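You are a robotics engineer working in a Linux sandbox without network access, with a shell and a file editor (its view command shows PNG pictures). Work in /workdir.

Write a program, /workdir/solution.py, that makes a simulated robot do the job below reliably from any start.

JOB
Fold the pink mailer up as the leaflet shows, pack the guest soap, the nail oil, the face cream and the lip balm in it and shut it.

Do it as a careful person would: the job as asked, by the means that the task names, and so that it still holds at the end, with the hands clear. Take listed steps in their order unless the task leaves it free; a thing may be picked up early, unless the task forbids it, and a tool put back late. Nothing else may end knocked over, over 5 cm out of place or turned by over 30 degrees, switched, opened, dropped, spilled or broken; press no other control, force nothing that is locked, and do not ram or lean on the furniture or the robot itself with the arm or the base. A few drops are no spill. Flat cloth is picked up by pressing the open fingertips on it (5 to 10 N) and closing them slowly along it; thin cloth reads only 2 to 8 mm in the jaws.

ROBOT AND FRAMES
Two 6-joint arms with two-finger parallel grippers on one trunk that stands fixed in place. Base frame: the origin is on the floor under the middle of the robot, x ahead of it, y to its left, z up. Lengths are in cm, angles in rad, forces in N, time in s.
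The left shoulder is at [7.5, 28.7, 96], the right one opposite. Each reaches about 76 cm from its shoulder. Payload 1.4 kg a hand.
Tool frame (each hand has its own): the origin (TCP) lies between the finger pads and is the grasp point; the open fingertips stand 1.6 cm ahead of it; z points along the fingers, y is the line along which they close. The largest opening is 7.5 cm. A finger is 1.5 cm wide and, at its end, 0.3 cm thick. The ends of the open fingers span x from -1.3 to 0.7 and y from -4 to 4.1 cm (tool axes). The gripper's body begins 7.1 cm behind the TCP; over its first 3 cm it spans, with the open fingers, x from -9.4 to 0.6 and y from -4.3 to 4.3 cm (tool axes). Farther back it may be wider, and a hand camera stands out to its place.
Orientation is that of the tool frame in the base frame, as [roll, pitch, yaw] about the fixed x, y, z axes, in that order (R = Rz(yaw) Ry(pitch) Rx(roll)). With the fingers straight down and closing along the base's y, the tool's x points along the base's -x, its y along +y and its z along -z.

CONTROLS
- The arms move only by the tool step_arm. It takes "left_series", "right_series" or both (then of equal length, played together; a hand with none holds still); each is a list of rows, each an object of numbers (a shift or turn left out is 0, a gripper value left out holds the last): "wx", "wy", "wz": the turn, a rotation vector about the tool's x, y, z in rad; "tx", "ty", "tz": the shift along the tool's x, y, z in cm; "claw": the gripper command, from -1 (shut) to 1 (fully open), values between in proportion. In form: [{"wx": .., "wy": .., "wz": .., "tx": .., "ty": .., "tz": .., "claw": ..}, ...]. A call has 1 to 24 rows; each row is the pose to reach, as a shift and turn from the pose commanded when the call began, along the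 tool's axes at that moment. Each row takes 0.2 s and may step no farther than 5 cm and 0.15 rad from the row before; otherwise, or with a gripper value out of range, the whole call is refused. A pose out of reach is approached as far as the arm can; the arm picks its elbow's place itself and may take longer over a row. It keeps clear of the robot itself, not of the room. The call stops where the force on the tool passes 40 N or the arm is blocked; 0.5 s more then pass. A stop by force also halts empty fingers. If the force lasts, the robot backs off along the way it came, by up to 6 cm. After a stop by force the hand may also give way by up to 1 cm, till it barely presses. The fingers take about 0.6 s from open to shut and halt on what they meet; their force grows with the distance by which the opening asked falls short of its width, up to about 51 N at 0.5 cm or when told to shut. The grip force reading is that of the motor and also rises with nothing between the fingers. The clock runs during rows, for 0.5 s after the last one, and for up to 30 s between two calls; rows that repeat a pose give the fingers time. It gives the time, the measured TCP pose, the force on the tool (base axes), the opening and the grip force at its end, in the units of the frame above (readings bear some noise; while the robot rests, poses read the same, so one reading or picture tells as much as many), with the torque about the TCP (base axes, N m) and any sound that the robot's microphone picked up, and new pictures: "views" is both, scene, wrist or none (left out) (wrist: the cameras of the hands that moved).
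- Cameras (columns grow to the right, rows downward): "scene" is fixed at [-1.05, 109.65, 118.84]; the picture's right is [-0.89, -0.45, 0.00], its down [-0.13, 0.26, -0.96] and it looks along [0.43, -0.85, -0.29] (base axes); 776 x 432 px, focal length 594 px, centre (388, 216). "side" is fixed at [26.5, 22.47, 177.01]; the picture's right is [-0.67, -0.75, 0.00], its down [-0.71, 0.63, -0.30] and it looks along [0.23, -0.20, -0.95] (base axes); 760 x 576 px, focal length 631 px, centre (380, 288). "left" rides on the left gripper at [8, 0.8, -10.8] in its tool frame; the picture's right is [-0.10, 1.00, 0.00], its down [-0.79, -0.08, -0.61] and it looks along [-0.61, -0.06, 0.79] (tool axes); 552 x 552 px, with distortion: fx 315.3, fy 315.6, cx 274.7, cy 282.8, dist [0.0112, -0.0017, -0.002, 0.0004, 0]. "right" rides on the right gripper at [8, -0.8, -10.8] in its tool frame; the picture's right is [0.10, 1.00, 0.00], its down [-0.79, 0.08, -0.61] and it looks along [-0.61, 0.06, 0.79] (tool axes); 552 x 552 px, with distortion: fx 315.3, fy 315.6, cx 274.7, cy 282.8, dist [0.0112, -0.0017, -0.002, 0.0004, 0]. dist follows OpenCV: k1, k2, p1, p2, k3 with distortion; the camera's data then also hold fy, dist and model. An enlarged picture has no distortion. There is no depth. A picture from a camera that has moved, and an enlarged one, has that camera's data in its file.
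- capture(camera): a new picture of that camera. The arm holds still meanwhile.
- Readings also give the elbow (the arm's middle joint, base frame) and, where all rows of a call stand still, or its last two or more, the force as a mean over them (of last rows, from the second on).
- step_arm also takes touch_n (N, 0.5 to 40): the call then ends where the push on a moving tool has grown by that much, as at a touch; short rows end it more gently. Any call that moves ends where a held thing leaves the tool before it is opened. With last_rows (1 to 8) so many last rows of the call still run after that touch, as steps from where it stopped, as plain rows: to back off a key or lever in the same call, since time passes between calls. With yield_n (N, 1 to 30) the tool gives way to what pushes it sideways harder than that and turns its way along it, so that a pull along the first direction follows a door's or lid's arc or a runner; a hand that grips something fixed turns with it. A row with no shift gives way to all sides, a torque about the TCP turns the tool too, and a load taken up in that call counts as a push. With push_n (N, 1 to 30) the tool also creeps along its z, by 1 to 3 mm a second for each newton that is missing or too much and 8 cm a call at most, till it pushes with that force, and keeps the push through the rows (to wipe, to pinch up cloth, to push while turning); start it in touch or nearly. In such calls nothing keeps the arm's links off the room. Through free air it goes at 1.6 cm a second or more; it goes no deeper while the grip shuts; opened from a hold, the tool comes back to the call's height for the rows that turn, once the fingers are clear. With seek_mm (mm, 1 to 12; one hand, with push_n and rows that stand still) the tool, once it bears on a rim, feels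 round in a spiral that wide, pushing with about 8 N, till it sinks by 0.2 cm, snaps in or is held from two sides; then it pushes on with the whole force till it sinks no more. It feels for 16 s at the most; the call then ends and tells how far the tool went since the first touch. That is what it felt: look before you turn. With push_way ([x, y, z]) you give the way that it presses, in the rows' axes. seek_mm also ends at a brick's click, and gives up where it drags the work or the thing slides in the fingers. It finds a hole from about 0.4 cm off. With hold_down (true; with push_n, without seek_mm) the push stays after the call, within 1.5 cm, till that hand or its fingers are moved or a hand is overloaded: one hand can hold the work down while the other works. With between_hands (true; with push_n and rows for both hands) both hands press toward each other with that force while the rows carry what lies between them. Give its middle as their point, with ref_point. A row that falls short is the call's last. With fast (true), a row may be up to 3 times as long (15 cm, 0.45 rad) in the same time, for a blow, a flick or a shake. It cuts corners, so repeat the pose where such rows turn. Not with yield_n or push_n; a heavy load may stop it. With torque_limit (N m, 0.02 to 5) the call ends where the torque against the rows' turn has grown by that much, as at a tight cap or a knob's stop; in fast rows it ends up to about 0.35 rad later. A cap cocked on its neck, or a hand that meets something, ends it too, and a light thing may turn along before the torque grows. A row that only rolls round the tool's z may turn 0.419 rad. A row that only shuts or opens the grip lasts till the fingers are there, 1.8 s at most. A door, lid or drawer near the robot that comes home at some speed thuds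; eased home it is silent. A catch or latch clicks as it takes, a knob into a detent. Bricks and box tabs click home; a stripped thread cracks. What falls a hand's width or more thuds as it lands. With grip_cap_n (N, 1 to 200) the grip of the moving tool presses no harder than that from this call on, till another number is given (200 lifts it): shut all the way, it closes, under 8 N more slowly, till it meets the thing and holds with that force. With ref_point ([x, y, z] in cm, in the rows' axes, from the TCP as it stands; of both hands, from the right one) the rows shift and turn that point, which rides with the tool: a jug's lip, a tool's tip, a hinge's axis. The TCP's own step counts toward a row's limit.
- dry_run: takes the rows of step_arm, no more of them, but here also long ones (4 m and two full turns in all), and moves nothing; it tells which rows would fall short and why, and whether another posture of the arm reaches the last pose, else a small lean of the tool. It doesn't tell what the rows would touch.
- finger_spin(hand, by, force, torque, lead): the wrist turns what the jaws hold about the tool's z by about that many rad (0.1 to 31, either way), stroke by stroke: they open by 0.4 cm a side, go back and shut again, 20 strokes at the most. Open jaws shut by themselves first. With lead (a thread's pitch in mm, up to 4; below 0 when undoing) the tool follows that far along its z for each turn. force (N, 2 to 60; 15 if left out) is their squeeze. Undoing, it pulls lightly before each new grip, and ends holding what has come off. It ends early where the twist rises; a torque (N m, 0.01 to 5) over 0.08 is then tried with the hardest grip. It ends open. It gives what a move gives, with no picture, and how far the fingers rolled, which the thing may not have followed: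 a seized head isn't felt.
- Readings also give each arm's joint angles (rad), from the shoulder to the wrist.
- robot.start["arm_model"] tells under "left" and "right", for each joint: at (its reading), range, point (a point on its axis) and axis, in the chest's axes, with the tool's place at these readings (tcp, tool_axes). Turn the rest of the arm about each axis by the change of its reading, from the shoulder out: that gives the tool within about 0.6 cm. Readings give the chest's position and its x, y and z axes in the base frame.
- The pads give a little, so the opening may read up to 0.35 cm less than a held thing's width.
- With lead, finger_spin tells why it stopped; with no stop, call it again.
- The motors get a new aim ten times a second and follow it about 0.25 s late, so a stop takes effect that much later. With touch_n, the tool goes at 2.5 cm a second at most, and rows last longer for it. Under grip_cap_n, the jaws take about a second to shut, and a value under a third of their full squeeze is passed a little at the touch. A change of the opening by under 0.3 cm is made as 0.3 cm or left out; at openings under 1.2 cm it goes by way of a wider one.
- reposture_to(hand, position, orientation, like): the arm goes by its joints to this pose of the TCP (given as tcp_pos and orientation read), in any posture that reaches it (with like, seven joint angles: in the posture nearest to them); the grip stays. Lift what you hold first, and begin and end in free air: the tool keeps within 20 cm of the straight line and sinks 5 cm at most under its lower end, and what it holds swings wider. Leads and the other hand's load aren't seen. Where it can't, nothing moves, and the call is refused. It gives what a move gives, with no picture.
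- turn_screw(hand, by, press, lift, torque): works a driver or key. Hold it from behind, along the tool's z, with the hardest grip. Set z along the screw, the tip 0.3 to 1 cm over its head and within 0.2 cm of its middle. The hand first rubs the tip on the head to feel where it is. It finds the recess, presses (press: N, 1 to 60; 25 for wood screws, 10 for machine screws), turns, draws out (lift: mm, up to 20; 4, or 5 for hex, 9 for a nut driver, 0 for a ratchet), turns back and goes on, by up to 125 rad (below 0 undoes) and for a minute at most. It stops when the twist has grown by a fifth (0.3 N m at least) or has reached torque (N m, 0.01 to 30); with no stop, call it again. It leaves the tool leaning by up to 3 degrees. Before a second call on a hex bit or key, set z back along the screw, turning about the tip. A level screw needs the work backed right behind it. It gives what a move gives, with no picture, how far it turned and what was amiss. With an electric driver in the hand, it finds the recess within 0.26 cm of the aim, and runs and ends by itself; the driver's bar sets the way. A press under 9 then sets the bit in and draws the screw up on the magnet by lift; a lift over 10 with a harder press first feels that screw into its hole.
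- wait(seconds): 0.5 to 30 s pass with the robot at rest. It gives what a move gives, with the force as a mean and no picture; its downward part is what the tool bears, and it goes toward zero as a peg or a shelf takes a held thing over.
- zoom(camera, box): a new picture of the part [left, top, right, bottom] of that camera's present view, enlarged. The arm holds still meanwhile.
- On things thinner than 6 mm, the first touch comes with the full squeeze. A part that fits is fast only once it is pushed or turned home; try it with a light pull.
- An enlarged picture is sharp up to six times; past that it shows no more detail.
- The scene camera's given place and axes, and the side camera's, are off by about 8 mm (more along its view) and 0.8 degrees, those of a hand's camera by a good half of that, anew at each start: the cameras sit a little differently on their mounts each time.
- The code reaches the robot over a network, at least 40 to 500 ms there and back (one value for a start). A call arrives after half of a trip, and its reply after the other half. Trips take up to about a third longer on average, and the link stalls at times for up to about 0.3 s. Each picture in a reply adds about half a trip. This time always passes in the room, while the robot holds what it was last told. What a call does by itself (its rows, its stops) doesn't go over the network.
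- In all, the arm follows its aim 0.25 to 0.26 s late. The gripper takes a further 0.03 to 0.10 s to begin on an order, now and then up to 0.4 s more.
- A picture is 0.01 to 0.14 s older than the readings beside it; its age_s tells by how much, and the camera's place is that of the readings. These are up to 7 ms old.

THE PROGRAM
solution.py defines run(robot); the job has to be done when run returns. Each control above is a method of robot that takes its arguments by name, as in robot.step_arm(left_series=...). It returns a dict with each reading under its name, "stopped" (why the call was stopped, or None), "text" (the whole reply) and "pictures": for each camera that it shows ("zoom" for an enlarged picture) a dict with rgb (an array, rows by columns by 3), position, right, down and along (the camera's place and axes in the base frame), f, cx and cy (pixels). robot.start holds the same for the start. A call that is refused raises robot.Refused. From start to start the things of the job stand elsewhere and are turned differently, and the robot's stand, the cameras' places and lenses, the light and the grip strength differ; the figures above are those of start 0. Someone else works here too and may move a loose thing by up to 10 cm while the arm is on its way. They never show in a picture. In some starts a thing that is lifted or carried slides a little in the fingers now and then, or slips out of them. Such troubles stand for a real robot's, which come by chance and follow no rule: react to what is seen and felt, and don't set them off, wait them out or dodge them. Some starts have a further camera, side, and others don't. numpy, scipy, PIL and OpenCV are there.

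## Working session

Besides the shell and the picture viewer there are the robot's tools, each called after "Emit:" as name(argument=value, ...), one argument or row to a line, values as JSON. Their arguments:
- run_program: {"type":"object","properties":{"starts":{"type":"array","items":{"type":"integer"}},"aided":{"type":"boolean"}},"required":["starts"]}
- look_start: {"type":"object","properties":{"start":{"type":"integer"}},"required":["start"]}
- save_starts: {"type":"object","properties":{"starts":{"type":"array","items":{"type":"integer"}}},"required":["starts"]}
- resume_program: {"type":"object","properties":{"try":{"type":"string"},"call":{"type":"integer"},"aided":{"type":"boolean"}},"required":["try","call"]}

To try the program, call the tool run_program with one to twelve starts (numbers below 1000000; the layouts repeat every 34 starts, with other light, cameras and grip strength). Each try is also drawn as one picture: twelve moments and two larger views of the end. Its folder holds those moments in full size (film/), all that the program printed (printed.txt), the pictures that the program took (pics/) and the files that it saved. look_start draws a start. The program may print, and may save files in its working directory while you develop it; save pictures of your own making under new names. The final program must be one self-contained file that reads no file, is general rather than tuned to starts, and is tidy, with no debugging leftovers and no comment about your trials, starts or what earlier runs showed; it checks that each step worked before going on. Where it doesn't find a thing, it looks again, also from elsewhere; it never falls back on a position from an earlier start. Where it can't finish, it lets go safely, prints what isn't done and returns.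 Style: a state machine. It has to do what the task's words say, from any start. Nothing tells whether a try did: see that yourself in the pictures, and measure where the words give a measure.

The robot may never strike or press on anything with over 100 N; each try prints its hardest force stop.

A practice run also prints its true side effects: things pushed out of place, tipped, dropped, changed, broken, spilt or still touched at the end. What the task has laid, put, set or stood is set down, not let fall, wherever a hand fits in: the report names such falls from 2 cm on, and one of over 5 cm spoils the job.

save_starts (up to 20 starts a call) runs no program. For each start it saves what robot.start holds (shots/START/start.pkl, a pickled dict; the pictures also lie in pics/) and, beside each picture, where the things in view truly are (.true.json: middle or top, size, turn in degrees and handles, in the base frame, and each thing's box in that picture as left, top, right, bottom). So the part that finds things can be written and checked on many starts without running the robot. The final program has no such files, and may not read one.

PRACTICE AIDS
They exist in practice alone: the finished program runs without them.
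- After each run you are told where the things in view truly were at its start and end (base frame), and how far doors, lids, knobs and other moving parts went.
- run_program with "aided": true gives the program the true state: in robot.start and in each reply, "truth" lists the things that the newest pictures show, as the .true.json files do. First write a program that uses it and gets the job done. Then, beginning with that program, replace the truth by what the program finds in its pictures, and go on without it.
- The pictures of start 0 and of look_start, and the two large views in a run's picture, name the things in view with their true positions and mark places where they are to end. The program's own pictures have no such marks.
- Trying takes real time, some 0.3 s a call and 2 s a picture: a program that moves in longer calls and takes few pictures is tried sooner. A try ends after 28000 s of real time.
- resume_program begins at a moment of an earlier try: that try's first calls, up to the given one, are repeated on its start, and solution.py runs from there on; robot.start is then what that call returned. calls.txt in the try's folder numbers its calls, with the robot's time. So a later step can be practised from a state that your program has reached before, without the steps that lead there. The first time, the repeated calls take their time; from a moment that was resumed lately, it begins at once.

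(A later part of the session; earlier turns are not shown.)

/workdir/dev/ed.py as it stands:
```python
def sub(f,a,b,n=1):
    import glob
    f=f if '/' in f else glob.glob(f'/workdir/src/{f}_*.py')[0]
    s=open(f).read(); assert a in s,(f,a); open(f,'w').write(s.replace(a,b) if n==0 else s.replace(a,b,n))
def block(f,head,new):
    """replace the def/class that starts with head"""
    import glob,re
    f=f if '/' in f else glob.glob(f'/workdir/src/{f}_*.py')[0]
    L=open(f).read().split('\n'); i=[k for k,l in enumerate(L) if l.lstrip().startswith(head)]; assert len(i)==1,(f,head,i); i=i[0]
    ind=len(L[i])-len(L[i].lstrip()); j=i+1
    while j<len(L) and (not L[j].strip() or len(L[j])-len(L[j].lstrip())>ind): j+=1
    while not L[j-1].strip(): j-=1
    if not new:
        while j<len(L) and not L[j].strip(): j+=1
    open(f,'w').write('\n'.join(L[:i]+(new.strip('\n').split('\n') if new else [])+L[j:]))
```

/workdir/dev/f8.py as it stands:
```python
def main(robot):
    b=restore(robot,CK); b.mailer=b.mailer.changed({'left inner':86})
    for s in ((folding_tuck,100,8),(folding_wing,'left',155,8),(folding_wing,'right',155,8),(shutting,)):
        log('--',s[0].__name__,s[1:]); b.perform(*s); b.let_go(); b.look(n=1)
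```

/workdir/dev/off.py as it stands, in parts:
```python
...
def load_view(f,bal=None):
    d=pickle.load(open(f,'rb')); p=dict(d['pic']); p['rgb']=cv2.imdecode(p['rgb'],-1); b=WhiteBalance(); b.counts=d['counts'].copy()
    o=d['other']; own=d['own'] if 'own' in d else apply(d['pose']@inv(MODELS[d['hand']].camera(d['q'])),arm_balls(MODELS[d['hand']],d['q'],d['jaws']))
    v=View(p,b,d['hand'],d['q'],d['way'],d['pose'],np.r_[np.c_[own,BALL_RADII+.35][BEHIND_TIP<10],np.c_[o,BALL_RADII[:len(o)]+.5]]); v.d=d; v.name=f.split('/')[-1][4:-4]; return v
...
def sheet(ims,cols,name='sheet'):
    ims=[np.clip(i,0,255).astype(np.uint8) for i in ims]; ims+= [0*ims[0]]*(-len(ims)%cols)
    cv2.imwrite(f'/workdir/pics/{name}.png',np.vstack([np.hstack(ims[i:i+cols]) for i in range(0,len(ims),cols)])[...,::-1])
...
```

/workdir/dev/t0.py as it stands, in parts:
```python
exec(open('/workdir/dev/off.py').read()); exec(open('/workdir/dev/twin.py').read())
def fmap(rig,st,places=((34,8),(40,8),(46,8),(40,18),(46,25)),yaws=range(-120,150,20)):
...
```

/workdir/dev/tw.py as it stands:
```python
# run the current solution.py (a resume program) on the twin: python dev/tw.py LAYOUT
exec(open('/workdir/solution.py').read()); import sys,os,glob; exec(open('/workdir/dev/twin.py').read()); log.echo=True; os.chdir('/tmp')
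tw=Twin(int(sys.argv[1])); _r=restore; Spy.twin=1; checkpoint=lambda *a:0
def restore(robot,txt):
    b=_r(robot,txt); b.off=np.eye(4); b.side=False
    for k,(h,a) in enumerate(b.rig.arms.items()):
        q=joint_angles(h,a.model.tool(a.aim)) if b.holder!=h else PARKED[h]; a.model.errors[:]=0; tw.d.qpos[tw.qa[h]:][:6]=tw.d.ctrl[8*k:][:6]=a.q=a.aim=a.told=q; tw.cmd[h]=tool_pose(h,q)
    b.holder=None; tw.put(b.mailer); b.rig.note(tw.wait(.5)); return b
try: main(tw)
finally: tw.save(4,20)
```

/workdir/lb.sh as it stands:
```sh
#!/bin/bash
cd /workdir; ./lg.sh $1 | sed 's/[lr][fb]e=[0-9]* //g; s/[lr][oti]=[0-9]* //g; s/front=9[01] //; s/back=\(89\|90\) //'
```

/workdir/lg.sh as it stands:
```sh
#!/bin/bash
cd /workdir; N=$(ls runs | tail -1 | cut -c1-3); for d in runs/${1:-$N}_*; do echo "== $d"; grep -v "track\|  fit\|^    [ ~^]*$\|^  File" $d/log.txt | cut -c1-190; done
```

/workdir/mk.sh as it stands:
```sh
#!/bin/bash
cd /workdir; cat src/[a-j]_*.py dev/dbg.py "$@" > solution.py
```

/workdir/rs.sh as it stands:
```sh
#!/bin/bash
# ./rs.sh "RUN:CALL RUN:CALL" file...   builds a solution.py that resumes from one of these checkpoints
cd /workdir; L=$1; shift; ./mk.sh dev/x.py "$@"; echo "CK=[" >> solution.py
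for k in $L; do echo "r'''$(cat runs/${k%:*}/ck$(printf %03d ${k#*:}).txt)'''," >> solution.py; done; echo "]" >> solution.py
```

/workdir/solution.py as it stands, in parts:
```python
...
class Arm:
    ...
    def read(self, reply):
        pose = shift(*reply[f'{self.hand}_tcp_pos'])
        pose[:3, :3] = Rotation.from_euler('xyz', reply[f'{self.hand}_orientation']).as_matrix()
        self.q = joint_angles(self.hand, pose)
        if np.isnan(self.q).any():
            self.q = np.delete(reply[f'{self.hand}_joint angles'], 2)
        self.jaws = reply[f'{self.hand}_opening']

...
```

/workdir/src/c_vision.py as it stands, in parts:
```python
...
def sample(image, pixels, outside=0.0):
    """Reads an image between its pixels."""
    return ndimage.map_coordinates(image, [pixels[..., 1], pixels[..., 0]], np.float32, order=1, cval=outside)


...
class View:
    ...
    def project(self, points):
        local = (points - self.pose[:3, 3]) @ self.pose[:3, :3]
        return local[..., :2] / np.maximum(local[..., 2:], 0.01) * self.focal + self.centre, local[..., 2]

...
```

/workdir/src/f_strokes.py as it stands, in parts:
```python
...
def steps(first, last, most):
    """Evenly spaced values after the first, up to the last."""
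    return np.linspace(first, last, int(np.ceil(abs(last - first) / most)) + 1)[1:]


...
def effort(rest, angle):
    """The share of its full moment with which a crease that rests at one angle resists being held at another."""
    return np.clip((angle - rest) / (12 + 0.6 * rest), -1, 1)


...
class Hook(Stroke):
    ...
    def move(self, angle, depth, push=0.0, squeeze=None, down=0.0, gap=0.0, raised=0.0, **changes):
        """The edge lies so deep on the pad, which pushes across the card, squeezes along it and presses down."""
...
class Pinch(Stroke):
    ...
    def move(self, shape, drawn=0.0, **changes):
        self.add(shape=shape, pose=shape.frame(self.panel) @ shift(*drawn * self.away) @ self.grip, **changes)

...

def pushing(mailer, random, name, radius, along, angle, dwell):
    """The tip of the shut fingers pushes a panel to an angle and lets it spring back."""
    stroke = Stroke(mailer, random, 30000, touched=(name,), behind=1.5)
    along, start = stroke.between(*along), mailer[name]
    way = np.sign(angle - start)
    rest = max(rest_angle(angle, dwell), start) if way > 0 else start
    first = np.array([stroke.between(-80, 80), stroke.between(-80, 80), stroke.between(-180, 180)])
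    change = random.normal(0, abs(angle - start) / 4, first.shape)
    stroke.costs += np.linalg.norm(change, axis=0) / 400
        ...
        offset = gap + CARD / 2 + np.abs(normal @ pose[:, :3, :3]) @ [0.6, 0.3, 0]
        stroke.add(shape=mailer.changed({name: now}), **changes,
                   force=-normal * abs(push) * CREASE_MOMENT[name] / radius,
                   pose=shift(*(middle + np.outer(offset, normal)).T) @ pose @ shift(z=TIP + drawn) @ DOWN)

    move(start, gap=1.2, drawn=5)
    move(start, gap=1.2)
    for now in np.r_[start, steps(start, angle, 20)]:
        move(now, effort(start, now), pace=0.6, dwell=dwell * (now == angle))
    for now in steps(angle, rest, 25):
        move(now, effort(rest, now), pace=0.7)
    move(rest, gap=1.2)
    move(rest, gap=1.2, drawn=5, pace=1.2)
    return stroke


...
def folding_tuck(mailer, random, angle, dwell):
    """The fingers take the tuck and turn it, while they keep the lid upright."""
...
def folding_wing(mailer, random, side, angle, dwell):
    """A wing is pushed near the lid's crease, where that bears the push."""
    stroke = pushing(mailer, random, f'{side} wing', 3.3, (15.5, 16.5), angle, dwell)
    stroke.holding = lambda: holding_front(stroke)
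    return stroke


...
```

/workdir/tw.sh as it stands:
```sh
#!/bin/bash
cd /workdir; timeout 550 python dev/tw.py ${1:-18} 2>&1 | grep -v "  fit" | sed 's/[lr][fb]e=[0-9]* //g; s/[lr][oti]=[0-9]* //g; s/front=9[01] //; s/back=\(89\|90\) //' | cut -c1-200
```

View /workdir/pics/sheet.png

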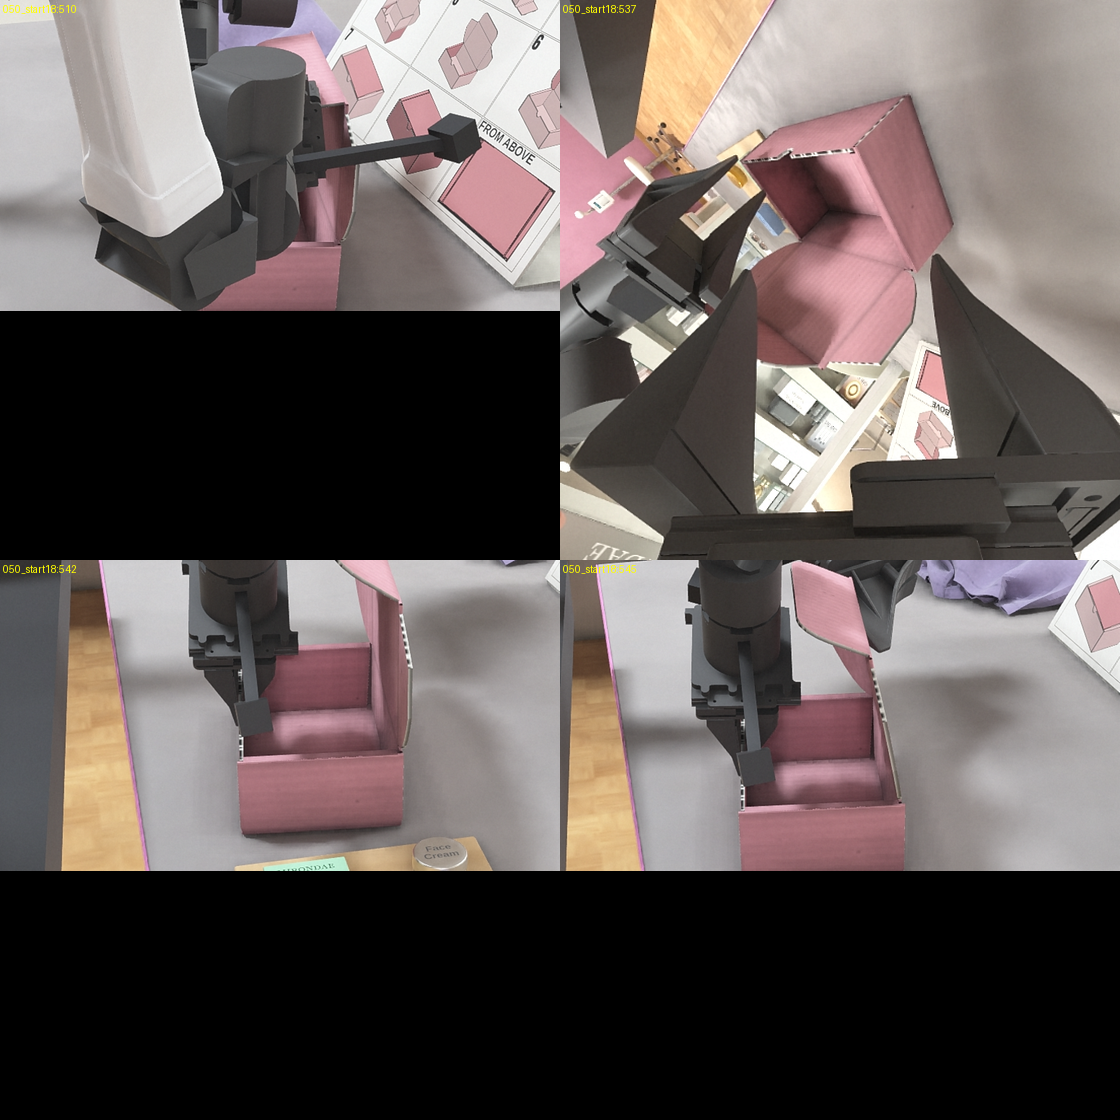

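View /workdir/runs/050_start18/film.png

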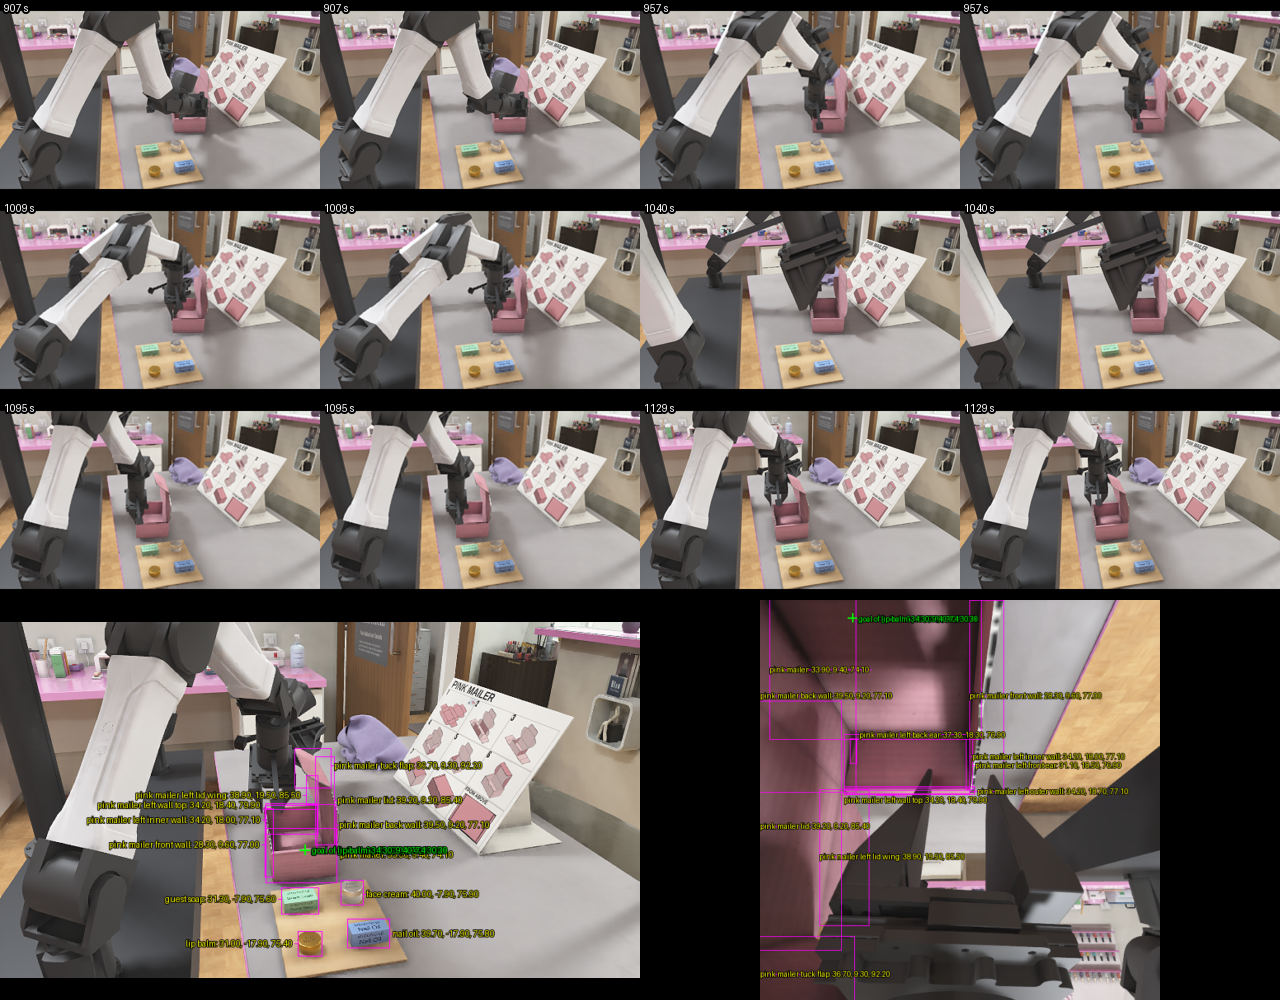

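```bash
cd /workdir && python - <<'E'
exec(open('dev/ed.py').read())
sub('f',"def pushing(mailer, random, name, radius, along, angle, dwell):","def pushing(mailer, random, name, radius, along, angle, dwell, steered=False):")
sub('f',"""        move(now, effort(start, now), pace=0.6, dwell=dwell * (now == angle))
    for now in steps(angle, rest, 25):
        move(now, effort(rest, now), pace=0.7)""","""        move(now, effort(start, now), pace=0.6, dwell=dwell * (now == angle), steered=steered and now != start)
    for now in steps(angle, rest, 25):
        move(now, effort(rest, now), pace=0.7, steered=False)""")
sub('f',"3.3, (15.5, 16.5), angle, dwell)","3.9, (16.2, 17.0), angle, dwell, True)")
sub('dev/f8.py',"(folding_tuck,100,8),","")
E
./rs.sh "050_start18:39" dev/f8.py; ./tw.sh | grep -v "jaw 0.2[78]\|jaw 3.5$" | head -16
```

```text
-- folding_wing ('left', 155, 8)
   plan left -0.57 [6.6,12.4,10.9] up[-2,9,3] cam[-1,-4,9] hold [-5.6,3.2,3.4] up[0,-5,9] cam[0,-9,-5] call 0
      8 l (33.97 10.03 -5.5) lid=7 tuck=56 lw=21 err [-0.2  0.  -0.3] F [-0.8 -1.4  0.1] jaw 0
      10 l (33.97 10.03 -5.6) lid=6 tuck=56 lw=38 err [-0.1  0.1 -0.5] F [-1.1 -2.3  0.7] jaw 0
      12 l (33.97 10.02 -5.6) lid=4 tuck=56 lw=66 err [-0.1 -0.  -0.5] F [-1.1 -1.7  1. ] jaw 0
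      14 l (33.97 10.02 -5.6) lid=4 tuck=56 lw=87 err [-0.   0.  -0.4] F [-0.9 -1.8  0.8] jaw 0
      16 l (33.97 10.01 -5.6) lid=3 tuck=56 lw=108 err [ 0.2  0.2 -0.2] F [-0.4 -2.3  0.4] jaw 0
      18 l (33.96 10.01 -5.6) lid=3 tuck=56 lw=129 err [ 0.4  0.3 -0. ] F [-0.2 -2.7  0.1] jaw 0
      20 l (33.96 10.01 -5.6) tuck=55 lw=144 err [0.4 0.3 0.1] F [ 0.4 -2.  -0.3] jaw 0
      22 l (33.96 10.01 -5.6) lid=-3 tuck=55 lw=157 err [0.5 0.3 0.3] F [ 0.7 -1.6 -0.4] jaw 0
      25 l (33.96 10.00 -5.6) tuck=55 lw=91 err [0.  0.1 0.1] F [ 0.2 -0.5 -0. ] jaw 0
39s  true (34.08 9.95 -6.9) tuck=55 lw=91 | est  
-- folding_wing ('right', 155, 8)
60s  true (34.26 10.85 10.8) tuck=55 lw=91 | est  
   plan right -0.79 [7.7,-12.1,11.4] up[1,-8,6] cam[-7,4,6] hold [-5.6,-3.8,3.4] up[0,6,8] cam[0,8,-6] call 44
      52 r (34.22 10.78 9.5) lid=8 tuck=54 lw=90 rw=10 err [-0.4  0.1 -0.2] F [-1.2  0.7  0. ] jaw 0
```

Emit:
resume_program(
  try="050_start18",
  call=537,
  aided=true,
)

```text
start 18: the program ran to its end; ended at 1273 s after 122 calls; force stops 0; side effects: none; picture: runs/051_start18/film.png
truly, at the start (base frame, cm): pink mailer middle [33.6, 25.7, 74.1], turned -81.0 degrees; guest soap middle [31.3, -7.9, 75.6], turned 0.0 degrees; pink mailer inside top [34.0, 25.8, 74.3], turned -81.0 degrees; nail oil middle [39.7, -17.9, 75.8], turned 0.0 degrees; face cream middle [40.0, -7.9, 75.9], turned 0.0 degrees; lip balm middle [31.0, -17.9, 75.4], turned 0.0 degrees; pink mailer right outer wall middle [35.5, 13.6, 74.1], turned to -0.0 degrees (shut 90.0, open 0.0); pink mailer right wall top middle [36.1, 10.4, 74.1], turned to 0.0 degrees (shut 90.0, open 0.0); pink mailer right back ear middle [43.7, 15.7, 74.1], turned to 0.0 degrees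 (shut 90.0, open 0.0); pink mailer right front ear middle [27.1, 13.0, 74.1], turned to -0.0 degrees (shut 90.0, open 0.0); pink mailer back wall middle [42.1, 27.1, 74.1], turned to -0.0 degrees (shut 90.0, open 0.0); pink mailer front wall middle [25.2, 24.4, 74.1], turned to 0.0 degrees (shut 90.0, open 0.0); gift goods board middle [35.5, -12.9, 74.3], turned 0.0 degrees; pink mailer right inner wall middle [36.6, 7.3, 74.1], turned to 0.0 degrees (shut 90.0, open 0.0); pink mailer right lid wing middle [52.1, 18.2, 74.1], turned to 0.0 degrees (shut 90.0, open 0.0); pink mailer lid middle [50.3, 28.4, 74.1], turned to -0.0 degrees (shut 90.0, open 0.0)
truly, at the end (base frame, cm): pink mailer middle [34.7, 12.0, 74.1], turned -37.0 degrees; guest soap middle [31.3, -7.9, 75.6], turned 0.0 degrees; nail oil middle [39.7, -17.9, 75.8], turned 0.0 degrees; face cream middle [40.0, -7.9, 75.9], turned 0.0 degrees; lip balm middle [31.0, -17.9, 75.4], turned 0.0 degrees; pink mailer lid middle [34.7, 12.0, 79.7], turned to 91.5 degrees (shut 90.0, open 0.0); pink mailer left wall top middle [27.5, 17.4, 79.9], turned to 93.5 degrees (shut 90.0, open 0.0); pink mailer right wall top middle [41.9, 6.6, 79.9], turned to 93.4 degrees (shut 90.0, open 0.0); pink mailer back wall middle [38.1, 16.5, 77.1], turned to 90.9 degrees (shut 90.0, open 0.0); pink mailer tuck flap middle [31.5, 7.7, 76.9], turned to 88.1 degrees (shut 90.0, open 0.0); pink mailer front wall middle [31.3, 7.4, 77.0], turned to 89.3 degrees (shut 90.0, open 0.0); pink mailer left lid wing middle [28.2, 17.0, 77.6], turned to 88.9 degrees (shut 90.0, open 0.0); pink mailer right lid wing middle [41.3, 7.1, 77.6], turned to 89.7 degrees (shut 90.0, open 0.0); pink mailer left inner wall middle [27.8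, 17.2, 77.1], turned to 85.8 degrees (shut 90.0, open 0.0); pink mailer left outer wall middle [27.2, 17.6, 77.1], turned to 89.5 degrees (shut 90.0, open 0.0); pink mailer left front ear middle [25.6, 14.9, 76.9], turned to 89.5 degrees (shut 90.0, open 0.0)
truly, parts that move: pink mailer right outer wall turns from 90 (shut) to 0 (open) degrees: -0 at the start, -0 to 89.5 on the way, 89.5 at the end; pink mailer right wall top turns from 90 (shut) to 0 (open) degrees: 0 at the start, 0 to 93.4 on the way, 93.4 at the end; pink mailer right back ear turns from 90 (shut) to 0 (open) degrees: 0 at the start, 0 to 89.5 on the way, 89.5 at the end; pink mailer right front ear turns from 90 (shut) to 0 (open) degrees: -0 at the start, -0 to 89.5 on the way, 89.5 at the end; pink mailer back wall turns from 90 (shut) to 0 (open) degrees: -0 at the start, -0 to 91.3 on the way, 90.9 at the end; pink mailer front wall turns from 90 (shut) to 0 (open) degrees: 0 at the start, 0 to 91.3 on the way, 89.3 at the end; pink mailer right inner wall turns from 90 (shut) to 0 (open) degrees: 0 at the start, 0 to 85.9 on the way, 85.9 at the end; pink mailer right lid wing turns from 90 (shut) to 0 (open) degrees: 0 at the start, 0 to 151.5 on the way, 89.7 at the end
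```

```bash
cd /workdir && ./lb.sh | grep -v "jaw 0.2[0-9]\|jaw 3.5$"
```

```text
== runs/051_start18
-- folding_wing ('left', 155, 8)
   plan left -0.56 [6.6,12.4,10.9] up[-2,9,3] cam[-1,-4,9] hold [-5.6,3.2,3.4] up[0,-5,9] cam[0,-9,-5] call 0
      9 l (34.89 10.13 -6.4) back=91 lw=27 err [-0.3 -0.4 -0.5] F [-3.9  0.8  2.2] jaw 0.0
      11 l (34.89 10.13 -6.4) back=91 lw=34 err [-0.1 -0.3 -0.5] F [-4.   1.4  2. ] jaw 0.0
      13 l (34.89 10.13 -6.4) back=91 lid=7 lw=49 err [ 0.   0.  -0.4] F [-3.3 -0.6  1.8] jaw 0.0
      15 l (34.89 10.13 -6.4) back=91 lid=3 lw=81 err [-0.1 -0.1 -0.1] F [-2.5 -0.2  1. ] jaw 0.0
      17 l (34.89 10.13 -6.4) back=91 tuck=56 lw=101 err [-0.1 -0.1 -0.2] F [-0.5 -0.4  0.5] jaw 0.0
      19 l (34.89 10.13 -6.4) tuck=56 lw=116 err [-0.1 -0.1 -0.1] F [-0.5 -0.3  0.8] jaw 0.0
      21 l (34.89 10.13 -6.4) tuck=56 lw=132 err [-0.1 -0.1 -0.3] F [0.3 0.2 0.9] jaw 0.0
      23 l (34.89 10.13 -6.4) lid=-3 tuck=56 lw=146 err [-0.  -0.  -0.2] F [ 2.4 -0.5  0.9] jaw 0.0
      26 l (34.89 10.13 -6.4) lw=86 err [-0.  -0.1 -0.1] F [-0.8  0.1  0.7] jaw 0.0
1151s  true (33.98 9.69 -7.3) lw=86 | est tuck=58 
CHECKPOINT 32 
-- folding_wing ('right', 155, 8)
1176s  true (34.12 10.92 10.4) tuck=56 lw=86 | est 
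CHECKPOINT 48 
   plan right -0.83 [7.7,-12.1,11.1] up[1,-9,4] cam[-4,-4,-8] hold [-5.6,-2.5,3.4] up[0,5,8] cam[0,8,-5] call 48
      56 r (34.84 11.38 10.9) back=91 rw=12 err [-0.5 -0.  -0.8] F [-1.5 -0.   0.8] jaw 0.0
      58 r (34.84 11.38 10.9) back=91 rw=14 err [ 0.1 -0.3 -0.9] F [-2.2  0.8  1.5] jaw 0.0
      60 r (34.83 11.39 11.0) back=91 lid=7 rw=30 err [ 0.7 -0.6 -0.7] F [-2.1  1.9  2.2] jaw 0.0
      62 r (34.83 11.39 11.0) back=91 lid=5 rw=74 err [ 0.4 -0.3 -0.7] F [-1.3  1.3  1.9] jaw 0.0
      64 r (34.83 11.39 11.0) tuck=56 rw=102 err [-0.3 -0.1 -0.7] F [-0.2  0.8  1.1] jaw 0.0
      66 r (34.83 11.39 11.0) tuck=56 rw=119 err [-0.1 -0.1 -0.5] F [0.9 1.5 0.6] jaw 0.0
      68 r (34.83 11.39 11.0) lid=-4 tuck=56 rw=135 err [-0.  -0.3 -0.6] F [0.7 0.7 1. ] jaw 0.0
      70 r (34.83 11.39 11.0) back=88 lid=-5 tuck=56 rw=152 err [ 0.1 -0.4 -0.6] F [1.4 1.  1. ] jaw 0.0
      73 r (34.82 11.38 11.2) rw=90 err [-0.3 -0.1 -0.5] F [1.2 1.4 0.9] jaw 0.0
1220s  true (33.92 10.92 10.4) tuck=56 lw=86 rw=90 | est 
CHECKPOINT 78 
-- shutting ()
      86 l (34.50 11.41 54.5) rw=90 err [ 0.1 -0.1 -0.2] F [-0.2 -0.2  0.1] jaw 3.45
      88 l (34.50 11.41 54.5) tuck=56 rw=90 err [ 0.1  0.2 -0.5] F [-0.3 -0.5  1. ] jaw 3.45
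1242s  true (33.59 10.94 53.9) tuck=56 lw=86 rw=90 | est  
CHECKPOINT 94 
   plan left -0.06 [5.6,-1.2,17.7] up[4,2,9] cam[-1,10,-1] call 94
      97 l (34.50 11.39 54.6) tuck=84 lw=86 rw=90 err [-0.1 -0.1 -0.1] F [ 0.4 -0.5 -2.1] jaw 4.6
      99 l (34.50 11.39 54.6) tuck=113 lw=86 rw=90 err [ 0.1 -0.  -0.1] F [ 0.8 -0.4 -3.8] jaw 3.91
      101 l (34.48 11.83 52.9) lid=5 tuck=114 lw=86 rw=90 err [-0.5  0.2 -0.3] F [ 1.5 -0.  -3.7] jaw 3.15
      103 l (34.41 11.80 53.1) back=91 lid=18 tuck=117 lw=86 rw=90 err [-0.3  0.3 -0.4] F [ 0.6 -0.3 -3.3] jaw 3.08
      105 l (34.41 11.75 53.1) back=91 lid=35 tuck=120 lw=86 rw=90 err [-0.2  0.3 -0.4] F [ 0.3 -0.7 -2.8] jaw 2.83
      107 l (34.43 11.75 52.9) lid=53 tuck=119 lw=88 rw=90 err [-0.1  0.3 -0.3] F [ 0.4 -0.9 -2.1] jaw 2.85
      109 l (34.60 11.82 52.9) lid=72 tuck=117 lw=88 rw=90 err [-0.   0.3 -0.3] F [ 0.3 -1.2 -2.4] jaw 2.88
      111 l (34.65 11.89 52.6) lid=78 tuck=100 lw=89 rw=90 err [ 0.   0.3 -0.5] F [-0.3 -0.7 -2. ] jaw 4.21
      113 l (34.70 12.02 52.9) front=89 lid=91 tuck=88 lw=89 rw=90 err [ 0.4  0.3 -0.7] F [-1.  -0.2 -2. ] jaw 4.83
      115 l (34.72 12.02 53.0) front=89 lid=92 tuck=88 lw=89 rw=90 err [ 0.2  0.4 -0.8] F [-0.6 -0.  -9.5] jaw 5.11
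      118 l (34.72 12.02 53.0) front=89 lid=92 tuck=88 lw=89 rw=90 err [ 0.1  0.  -0.4] F [-0.4 -0.4  0.8] jaw 5.13
1273s  true (33.82 11.55 52.4) front=89 back=91 lid=92 tuck=88 lw=89 rw=90 | est 
CHECKPOINT 122 
```

```bash
cd /workdir
cat src/c_vision.py
```

```text
# ---------------------------------------------------------------- seeing

def disc(radius):
    return cv2.getStructuringElement(cv2.MORPH_ELLIPSE, (2 * radius + 1, 2 * radius + 1))


def grown(mask, radius):
    return cv2.dilate(mask.astype(np.uint8), disc(radius)) > 0


def opened(mask, radius):
    return cv2.morphologyEx(mask.astype(np.uint8), cv2.MORPH_OPEN, disc(radius)) > 0


def sample(image, pixels, outside=0.0):
    """Reads an image between its pixels."""
    return ndimage.map_coordinates(image, [pixels[..., 1], pixels[..., 0]], np.float32, order=1, cval=outside)


def tints(rgb):
    """Red against green, blue against green, and brightness."""
    smooth = cv2.GaussianBlur(rgb.astype(np.float32), (0, 0), 1.0) + 2
    return np.log(smooth[..., 0] / smooth[..., 1]), np.log(smooth[..., 2] / smooth[..., 1]), smooth.mean(2)


class WhiteBalance:
    """Takes a camera's colour cast from the grey table, which fills most of its pictures."""

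    def __init__(self):
        self.counts = np.zeros((30, 50))

    def correct(self, rgb):
        red, blue, light = tints(rgb)
        lit = (light > 90) & (light < 235)
        self.counts += np.histogram2d(red[lit], blue[lit], self.counts.shape, [[-0.17, 0.13], [-0.25, 0.25]])[0]
        i, j = np.unravel_index(cv2.GaussianBlur(self.counts, (0, 0), 1.5).argmax(), self.counts.shape)
        return rgb * np.exp([0.165 - 0.01 * i, 0, 0.245 - 0.01 * j]).astype(np.float32)


class View:
    """A hand camera's picture, without distortion and colour cast, and the camera's true pose."""

    def __init__(self, picture, balance, hand, q, way, pose, robot_balls):
        self.hand, self.q, self.way, self.pose = hand, q, way, pose
        self.focal = picture['f']
        self.centre = np.array([picture['cx'], picture['cy']]) - 0.5
        lens = np.array([[self.focal, 0, self.centre[0]], [0, picture.get('fy', self.focal), self.centre[1]], [0, 0, 1]])
        plain = lens.copy()
        plain[1, 1] = self.focal
        rgb = cv2.undistort(np.ascontiguousarray(picture['rgb']), lens, np.array(picture.get('dist', np.zeros(5))), None, plain)
        self.rgb = balance.correct(rgb)
        red, blue, light = tints(self.rgb)
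        robot = np.zeros(light.shape, np.uint8)
        for pixel, depth, radius in zip(*self.project(robot_balls[:, :3]), robot_balls[:, 3]):
            if depth > 3:
                cv2.circle(robot, tuple(int(c) for c in pixel), int(self.focal * radius / depth), 1, -1)
        self.pink = (red > 0.12) & (blue > -0.1) & (blue < 0.75 * red) & (light > np.where(robot, 65, 30))
        self.wood = (red > 0.06) & (blue < -0.17) & (light > 60)
        self.hidden = grown((opened((light < 80) & ~self.pink, 4) | (rgb.max(2) == 0) | (robot > 0)) & ~self.pink, 3)

    def project(self, points):
        local = (points - self.pose[:3, 3]) @ self.pose[:3, :3]
        return local[..., :2] / np.maximum(local[..., 2:], 0.01) * self.focal + self.centre, local[..., 2]

    def on_level(self, pixels, height):
        """Where the rays through these pixels meet a level plane."""
        rays = np.c_[(pixels - self.centre) / self.focal, np.ones(len(pixels))] @ self.pose[:3, :3].T
        return self.pose[:3, 3] + rays * (height - self.pose[2, 3]) / np.minimum(rays[:, 2:], -1e-3)

    def from_above(self, image, outside=0.0):
        """The image laid on the table's grid."""
        return sample(image, self.project(GRID)[0], outside)


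GRID = np.stack(np.meshgrid(np.arange(0.0, 105), np.arange(-70.0, 85), [TABLE], indexing='ij'), -1)[:, :, 0]


def find_flat_blank(views):
    """The place of the flat blank that fits the pink in the views best, and the share of it that is seen."""
    pink = sum(view.from_above(view.pink) for view in views)
    seen = sum(1 - view.from_above(view.hidden, 1.0) for view in views)
    evidence = np.pad((2 * pink - seen) / np.maximum(seen, 1), 29).astype(np.float32)
    patch = np.stack(np.meshgrid(np.arange(-29.0, 30), np.arange(-29.0, 30), [0.0], indexing='ij'), -1)[:, :, 0]
    best = (-1.0, None)
    for yaw in np.arange(-180, 180, 3) * DEG:
        shape = (panel_at(patch @ turn(EZ, yaw)[:3, :3]) != 255).astype(np.float32)
        score = cv2.matchTemplate(evidence, shape, cv2.TM_CCORR) / shape.sum()
        cell = np.unravel_index(score.argmax(), score.shape)
        if score[cell] > best[0]:
            best = (score[cell], np.array([*GRID[cell][:2], yaw]))
    return best[1], best[0]


def card_hits(frames, eye, points):
    """For each panel, at which fraction of the way from the eye to each point the ray meets it; inf if not."""
    back = inv(frames)
    start, end = apply(back, eye[None]), apply(back, points)
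    fraction = start[..., 2] / (start[..., 2] - end[..., 2] + 1e-9)
    meets = panel_at(start + fraction[..., None] * (end - start)) == np.arange(len(frames))[:, None]
    return np.where(meets & (fraction > 0), fraction, np.inf)


class Edges:
    """The points of the mailer's edges that a view should show."""

    def __init__(self, mailer, view):
        self.frames = mailer.frames()
        eye = view.pose[:3, 3]
        frames = self.frames[RIM_PANEL]
        point = apply(frames, RIM_POINT[:, None])[:, 0]
        outward, normal = np.einsum('nij,nj->ni', frames[:, :3, :3], RIM_OUT), frames[:, :3, 2]
        across = unit(np.cross(point - eye, np.cross(normal, outward)))
        across *= np.sign((across * outward).sum(1))[:, None]
        point = point + CARD / 2 * np.sign((across * normal).sum(1))[:, None] * normal
        pixel, depth = view.project(point)
        shown = (depth > 3) & (sample(view.hidden, pixel, 1.0) < 0.01)
        point, across, pixel, depth, panel, cut = (a[shown] for a in (point, across, pixel, depth, RIM_PANEL, RIM_CUT))
        reach = np.linalg.norm(point - eye, axis=1)
        inside = card_hits(self.frames, eye, point - 0.12 * across)
        inside[panel, np.arange(len(panel))] = np.inf
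        beside = card_hits(self.frames, eye, point + across * (4.5 * depth / view.focal)[:, None])
        outline, behind = np.isinf(beside.min(0)), self.frames[beside.argmin(0)]
        stands_out = (np.abs(((point - behind[:, :3, 3]) * behind[:, :3, 2]).sum(1)) > 0.6) & (beside.min(0) > 1)
        shown = ((inside.min(0) - 1) * reach > -0.3) & (outline | stands_out)
        self.point, self.across, self.pixel, self.panel, self.outline = (
            a[shown] for a in (point, across, pixel, panel, outline))
        step = (view.project(self.point + 0.01 * self.across)[0] - self.pixel) / 0.01
        self.scale, self.normal = np.linalg.norm(step, axis=1), unit(step)

    def profiles(self, image, offsets, outside=0.0):
        return sample(image, self.pixel[:, None] + offsets[:, None] * self.normal[:, None], outside)

    def search(self, view, reach):
        """How many pixels outward each edge truly lies, and which of them were found."""
        rows = np.arange(len(self.pixel))
        if reach > 4:
            offsets = np.arange(-reach - 4.0, reach + 5)
            pink = self.profiles(view.pink, offsets)
            bare = 1 - pink - 3 * self.profiles(view.hidden, offsets, 1.0)
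            n = len(offsets)
            step = sum(pink[:, 4 - k:n - 4 - k] + bare[:, 4 + k:n - 4 + k] for k in range(1, 5)) / 8
            best = (step - 0.15 * np.abs(offsets[4:-4]) / reach).argmax(1)
            return offsets[4:-4][best], self.outline & (step[rows, best] > 0.8)
        offsets = np.arange(-reach - 2, reach + 2.01, 0.25)
        red, green, blue = (ndimage.gaussian_filter1d(self.profiles(view.rgb[..., k], offsets), 2.5) for k in range(3))
        red, green, blue = (c[:, :-8] - c[:, 8:] for c in (red, green, blue))
        step = np.where(self.outline[:, None], np.hypot(red - green, blue - green), np.abs(red + green + blue) / 3)
        weight = np.maximum(step - 0.7 * step.max(1, keepdims=True), 1e-9)
        found = (weight * offsets[4:-4]).sum(1) / weight.sum(1)
        return found, (step.max(1) > 8) & (np.abs(found) < reach)

    def slopes(self, mailer, view):
        """How the edges move in the picture with the mailer's place, its creases and the camera's pose."""
        pull = self.across * self.scale[:, None]
        moment = np.cross(self.point, pull)
        axes = np.einsum('nij,nj->ni', self.frames[:, :3, :3], CREASE_AXIS)
        pivots = apply(self.frames, CREASE_AT[:, None])[:, 0]
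        by_crease = (moment @ axes.T - pull @ np.cross(axes, pivots).T) * MOVES_WITH[self.panel]
        by_place = np.c_[pull[:, :2], np.cross(self.point - mailer.pose[:3, 3], pull)[:, 2]]
        by_camera = -np.c_[pull @ view.pose[:3, :3], np.cross(self.point - view.pose[:3, 3], pull) @ view.pose[:3, :3]]
        return np.c_[by_place, by_crease], by_camera


def locate_camera(mailer, view):
    """The camera's pose in the frame of a mailer of known shape and its information matrix, or None."""
    for reach in (40, 30, 20, 14, 8, 5, 3, 3, 3):
        edges = Edges(mailer, view)
        miss, found = edges.search(view, reach)
        if found.sum() < 50:
            return None
        miss, slopes = miss[found], edges.slopes(mailer, view)[1][found]
        noise = reach / 3 if reach > 4 else 0.5
        damping = np.diag([1, 1, 1, 100, 100, 100]) * (1 if reach > 10 else 0.01)
        change = np.zeros(6)
        for _ in range(4):
            weighted = slopes.T / (noise**2 + (miss - slopes @ change)**2)
            information = weighted @ slopes
            change = np.linalg.solve(information + damping, weighted @ miss)
        view.pose = view.pose @ nudge(change)
    if (np.abs(miss - slopes @ change) < 0.8).sum() < 0.7 * len(found):
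        return None
    return inv(mailer.pose) @ view.pose, information


def refine(mailer, views, spread, reaches=(12, 8, 5, 3, 3, 2)):
    """Fits place and creases, whose errors have about this spread, to the edges in the views."""
    spread = np.r_[spread, np.tile([0.05] * 3 + [0.12 * DEG] * 3, len(views))]
    total, count = np.zeros(len(spread)), 3 + len(NAMES)
    for reach in reaches:
        misses, rows = [], []
        for k, view in enumerate(views):
            edges = Edges(mailer, view)
            miss, found = edges.search(view, reach)
            slopes = np.zeros((len(miss), len(spread)))
            slopes[:, :count], slopes[:, count + 6 * k:count + 6 * k + 6] = edges.slopes(mailer, view)
            misses.append(miss[found])
            rows.append(slopes[found])
        miss, slopes, change = np.concatenate(misses), np.concatenate(rows), np.zeros(len(spread))
        for noise in np.array([3, 2, 1, 1]) * (reach / 3 if reach > 4 else 0.5):
            weighted = slopes.T / (noise**2 + (miss - slopes @ change)**2) / 4
            information = weighted @ slopes + np.diag(spread**-2.0)
            change = np.linalg.solve(information, weighted @ miss - total / spread**2)
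        total[:count] += change[:count]
        mailer = Mailer(mailer.place + change[:3], mailer.angles + change[3:count])
    return mailer, np.sqrt(np.diag(inv(information)))[:count]


class Calibration:
    """Fits the errors of both arms to views of the flat blank, which may lie elsewhere from view to view."""

    def __init__(self, models):
        self.models = models
        self.views, self.poses, self.weights, self.spots = [], [], [], []
        self.places = []

    def add(self, view, moved=False):
        """Takes in a view; tells whether it showed the blank well enough."""
        place, share = find_flat_blank([view])
        located = locate_camera(Mailer(place), view) if share > 0.3 else None
        if located is None:
            view.pose = self.models[view.hand].camera(view.q, view.way)
            return False
        scatter = 9 * inv(located[1]) + np.diag([0.03] * 3 + [0.1 * DEG] * 3)**2
        self.views.append(view)
        self.poses.append(located[0])
        self.weights.append(inv(np.linalg.cholesky(scatter)))
        self.spots.append(self.spots[-1] + moved if self.spots else 0)
        best = self._fit(np.array(self.spots))
        if best[0] > 60 + 12 * len(self.views):
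            order = np.arange(len(self.spots))
            splits = [self._fit(self.spots + (order >= k)) for k in order[1:] if self.spots[k] == self.spots[k - 1]]
            best = min([best] + [fit for fit in splits if fit[0] < 0.6 * best[0]], key=lambda fit: fit[0])
        self.misfit, self.spots, self.places, errors = best
        for model, found in zip(self.models.values(), errors):
            model.errors = found
        for seen in self.views:
            seen.pose = self.models[seen.hand].camera(seen.q, seen.way)
        return True

    def count(self, hand):
        return sum(view.hand == hand for view in self.views)

    def _fit(self, spots):
        poses, weights = np.array(self.poses), np.array(self.weights)
        q, way = np.array([v.q for v in self.views]), np.array([v.way for v in self.views])
        own = [np.array([v.hand == hand for v in self.views]) for hand in self.models]

        def unpack(x):
            return ArmModel.USUAL + ArmModel.SPREAD * x[:72].reshape(2, 36), x[72:].reshape(-1, 3)

        def cameras(errors):
            result = np.zeros_like(poses)
            for model, rows, guess in zip(self.models.values(), own, errors):
                result[rows] = model.camera(q[rows], way[rows], guess)
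            return result

        def misses(x):
            errors, places = unpack(x)
            six = as_six(inv(on_table(places)[spots] @ poses) @ cameras(errors))
            return np.r_[np.einsum('nij,nj->ni', weights, six).ravel(), x[:72]]

        blanks = cameras([ArmModel.USUAL] * 2) @ inv(poses)
        firsts = blanks[np.searchsorted(spots, np.arange(spots[-1] + 1))]
        x = np.r_[np.zeros(72), np.c_[firsts[:, :2, 3], np.arctan2(firsts[:, 1, 0], firsts[:, 0, 0])].ravel()]
        for _ in range(3):
            miss = misses(x)
            slopes = np.array([misses(x + step) - miss for step in 1e-5 * np.eye(len(x))]).T / 1e-5
            x = x - np.linalg.lstsq(slopes, miss, rcond=None)[0]
        errors, places = unpack(x)
        return (misses(x)**2).sum(), [int(spot) for spot in spots], places, errors
```

```bash
cd /workdir && sed -n 1,75p src/a_base.py; cat dev/off.py; for d in runs/03[4-9]* runs/04* runs/05*; do echo -n "$(basename $d):$(ls $d/true*.pkl 2>/dev/null | wc -l)/$(ls $d/view*.pkl 2>/dev/null | wc -l) "; done
```

```text
"""Folds the pink mailer, packs the four things in it and shuts it.

Lengths are in cm. A pose is a 4x4 matrix. The mailer's own frame has its origin in the middle
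of its base, u from the front wall to the back wall, v to the left and z up from the table.
"""
import contextlib
import dataclasses
import functools
import itertools
import re

import cv2
import numpy as np
from scipy import ndimage
from scipy.spatial import ConvexHull
from scipy.spatial.distance import cdist
from scipy.spatial.transform import Rotation

# ---------------------------------------------------------------- geometry

EX, EY, EZ = np.eye(3)
DEG = np.pi / 180
TABLE = 74.0


def shift(x=0.0, y=0.0, z=0.0):
    """The pose (or stack of poses) of a pure shift."""
    x, y, z = np.broadcast_arrays(x, y, z)
    pose = np.tile(np.eye(4), x.shape + (1, 1))
    pose[..., 0, 3], pose[..., 1, 3], pose[..., 2, 3] = x, y, z
    return pose


def turn(axis, angle):
    """The pose (or stack of poses) of a turn about a unit axis through the origin."""
    x, y, z = axis
    cross = np.array([[0, -z, y, 0], [z, 0, -x, 0], [-y, x, 0, 0], [0, 0, 0, 0]], float)
    angle = np.asarray(angle, float)[..., None, None]
    return np.eye(4) + np.sin(angle) * cross + (1 - np.cos(angle)) * (cross @ cross)


def nudge(six):
    """The pose of a shift and a rotation vector."""
    pose = shift(*six[:3])
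    pose[:3, :3] = Rotation.from_rotvec(six[3:]).as_matrix()
    return pose


def as_six(pose):
    """The shift and rotation vector of a pose (or stack of poses)."""
    return np.concatenate([pose[..., :3, 3], Rotation.from_matrix(pose[..., :3, :3]).as_rotvec()], -1)


def apply(pose, points):
    return points @ np.swapaxes(pose[..., :3, :3], -1, -2) + pose[..., None, :3, 3]


def unit(vectors):
    return vectors / (np.linalg.norm(vectors, axis=-1, keepdims=True) + 1e-12)


def capped(vector, length):
    return unit(vector) * min(np.linalg.norm(vector), length)


def wrap(angle):
    return (angle + np.pi) % (2 * np.pi) - np.pi


def on_table(place):
    """The pose of a place (x, y, yaw) on the table."""
    place = np.asarray(place, float)
    return shift(place[..., 0], place[..., 1], TABLE) @ turn(EZ, place[..., 2])


import glob,sys,time
for f in sorted(glob.glob('/workdir/src/[a-j]_*.py'))+['/workdir/dev/dbg.py']: exec(compile(open(f).read(),f,'exec'))
def load_view(f,bal=None):
    d=pickle.load(open(f,'rb')); p=dict(d['pic']); p['rgb']=cv2.imdecode(p['rgb'],-1); b=WhiteBalance(); b.counts=d['counts'].copy()
    o=d['other']; own=d['own'] if 'own' in d else apply(d['pose']@inv(MODELS[d['hand']].camera(d['q'])),arm_balls(MODELS[d['hand']],d['q'],d['jaws']))
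    v=View(p,b,d['hand'],d['q'],d['way'],d['pose'],np.r_[np.c_[own,BALL_RADII+.35][BEHIND_TIP<10],np.c_[o,BALL_RADII[:len(o)]+.5]]); v.d=d; v.name=f.split('/')[-1][4:-4]; return v
def load_views(run,pat='*'): return [load_view(f) for f in sorted(glob.glob(f'/workdir/runs/{run}/view{pat}.pkl'))]
def models(n=0):
    st=pickle.load(open(f'/workdir/shots/{n}/start.pkl','rb')); return {h:Arm(h,st).model for h in SIDE}
def sheet(ims,cols,name='sheet'):
    ims=[np.clip(i,0,255).astype(np.uint8) for i in ims]; ims+= [0*ims[0]]*(-len(ims)%cols)
    cv2.imwrite(f'/workdir/pics/{name}.png',np.vstack([np.hstack(ims[i:i+cols]) for i in range(0,len(ims),cols)])[...,::-1])
def overlay(v,m,k=1):
    im=cv2.resize(np.clip(v.rgb,0,255).astype(np.uint8),None,fx=k,fy=k); e=Edges(m,v)
    for p,o in zip(e.pixel,e.outline): cv2.circle(im,tuple(np.round(((p+.5)*k-.5)*8).astype(int).tolist()),6,(0,255,0) if o else (0,0,255),-1,cv2.LINE_AA,3)
    return im
MODELS=models()
log.echo=True
034_start0:2/23 034_start15:2/23 034_start18:12/33 034_start2:15/36 034_start4:11/32 035_start2:2/2 036_start2:1/1 037_start0:12/33 037_start15:28/49 037_start18:27/48 037_start2:26/47 037_start4:5/26 038_start18:4/4 039_start18:0/0 040_start18:0/0 041_start18:4/4 042_start18:0/0 043_start18:6/6 044_start18:3/3 045_start18:3/3 046_start18:0/0 047_start18:0/0 048_start18:5/5 049_start18:3/3 050_start18:3/3 051_start18:7/7 
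```

```bash
cd /workdir && ls shots | tr '\n' ' '; cat > /tmp/a.py <<'E'
exec(open('/workdir/dev/off.py').read())
ims=[]
for f in sorted(glob.glob('/workdir/runs/03[047]*/view0[0-4]*.pkl')):
    v=load_view(f); T={t['name']:t for t in v.d['truth'] or []}
    if 'gift goods board' in T:
        c=np.array(T['gift goods board']['centre']); p,d=v.project(c[None]); p=p[0]; r=int(v.focal*12/d[0])
        if (p>r*.8).all() and (p<552-r*.8).all() and d[0]<50 and sample(v.hidden,p[None])[0]<.5:
            im=cv2.resize(cv2.getRectSubPix(v.rgb,(2*r,2*r),tuple(map(float,p))),(250,250),interpolation=cv2.INTER_CUBIC); cv2.putText(im,f.split('/')[3][9:]+f' {d[0]:.0f}',(2,12),0,.4,(255,0,0)); ims.append((f.split('/')[3][9:],d[0],im))
ims.sort(key=lambda e:e[:2]); out=[]
for k,g in itertools.groupby(ims,key=lambda e:e[0]): out+=[e[2] for e in list(g)[::3][:2]]
print(len(ims)); sheet(out[:10],5)
print([t for t in v.d['truth'] if 'mailer' not in t['name']][:2])
E
timeout 300 python /tmp/a.py
```

```text
0 1 10 11 12 13 14 15 16 17 18 19 2 20 21 22 3 4 5 6 7 8 9 5
[{'name': 'guest soap', 'centre': [43.9, -30.7, 75.6], 'size': [5.4, 3.4, 2.0], 'yaw': 105.0, 'tilt': 0, 'foot_top_z': [74.6, 76.6]}, {'name': 'nail oil', 'centre': [51.5, -20.0, 75.8], 'size': [5.6, 2.4, 2.4], 'yaw': 105.0, 'tilt': 0, 'foot_top_z': [74.6, 77.0]}]
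```

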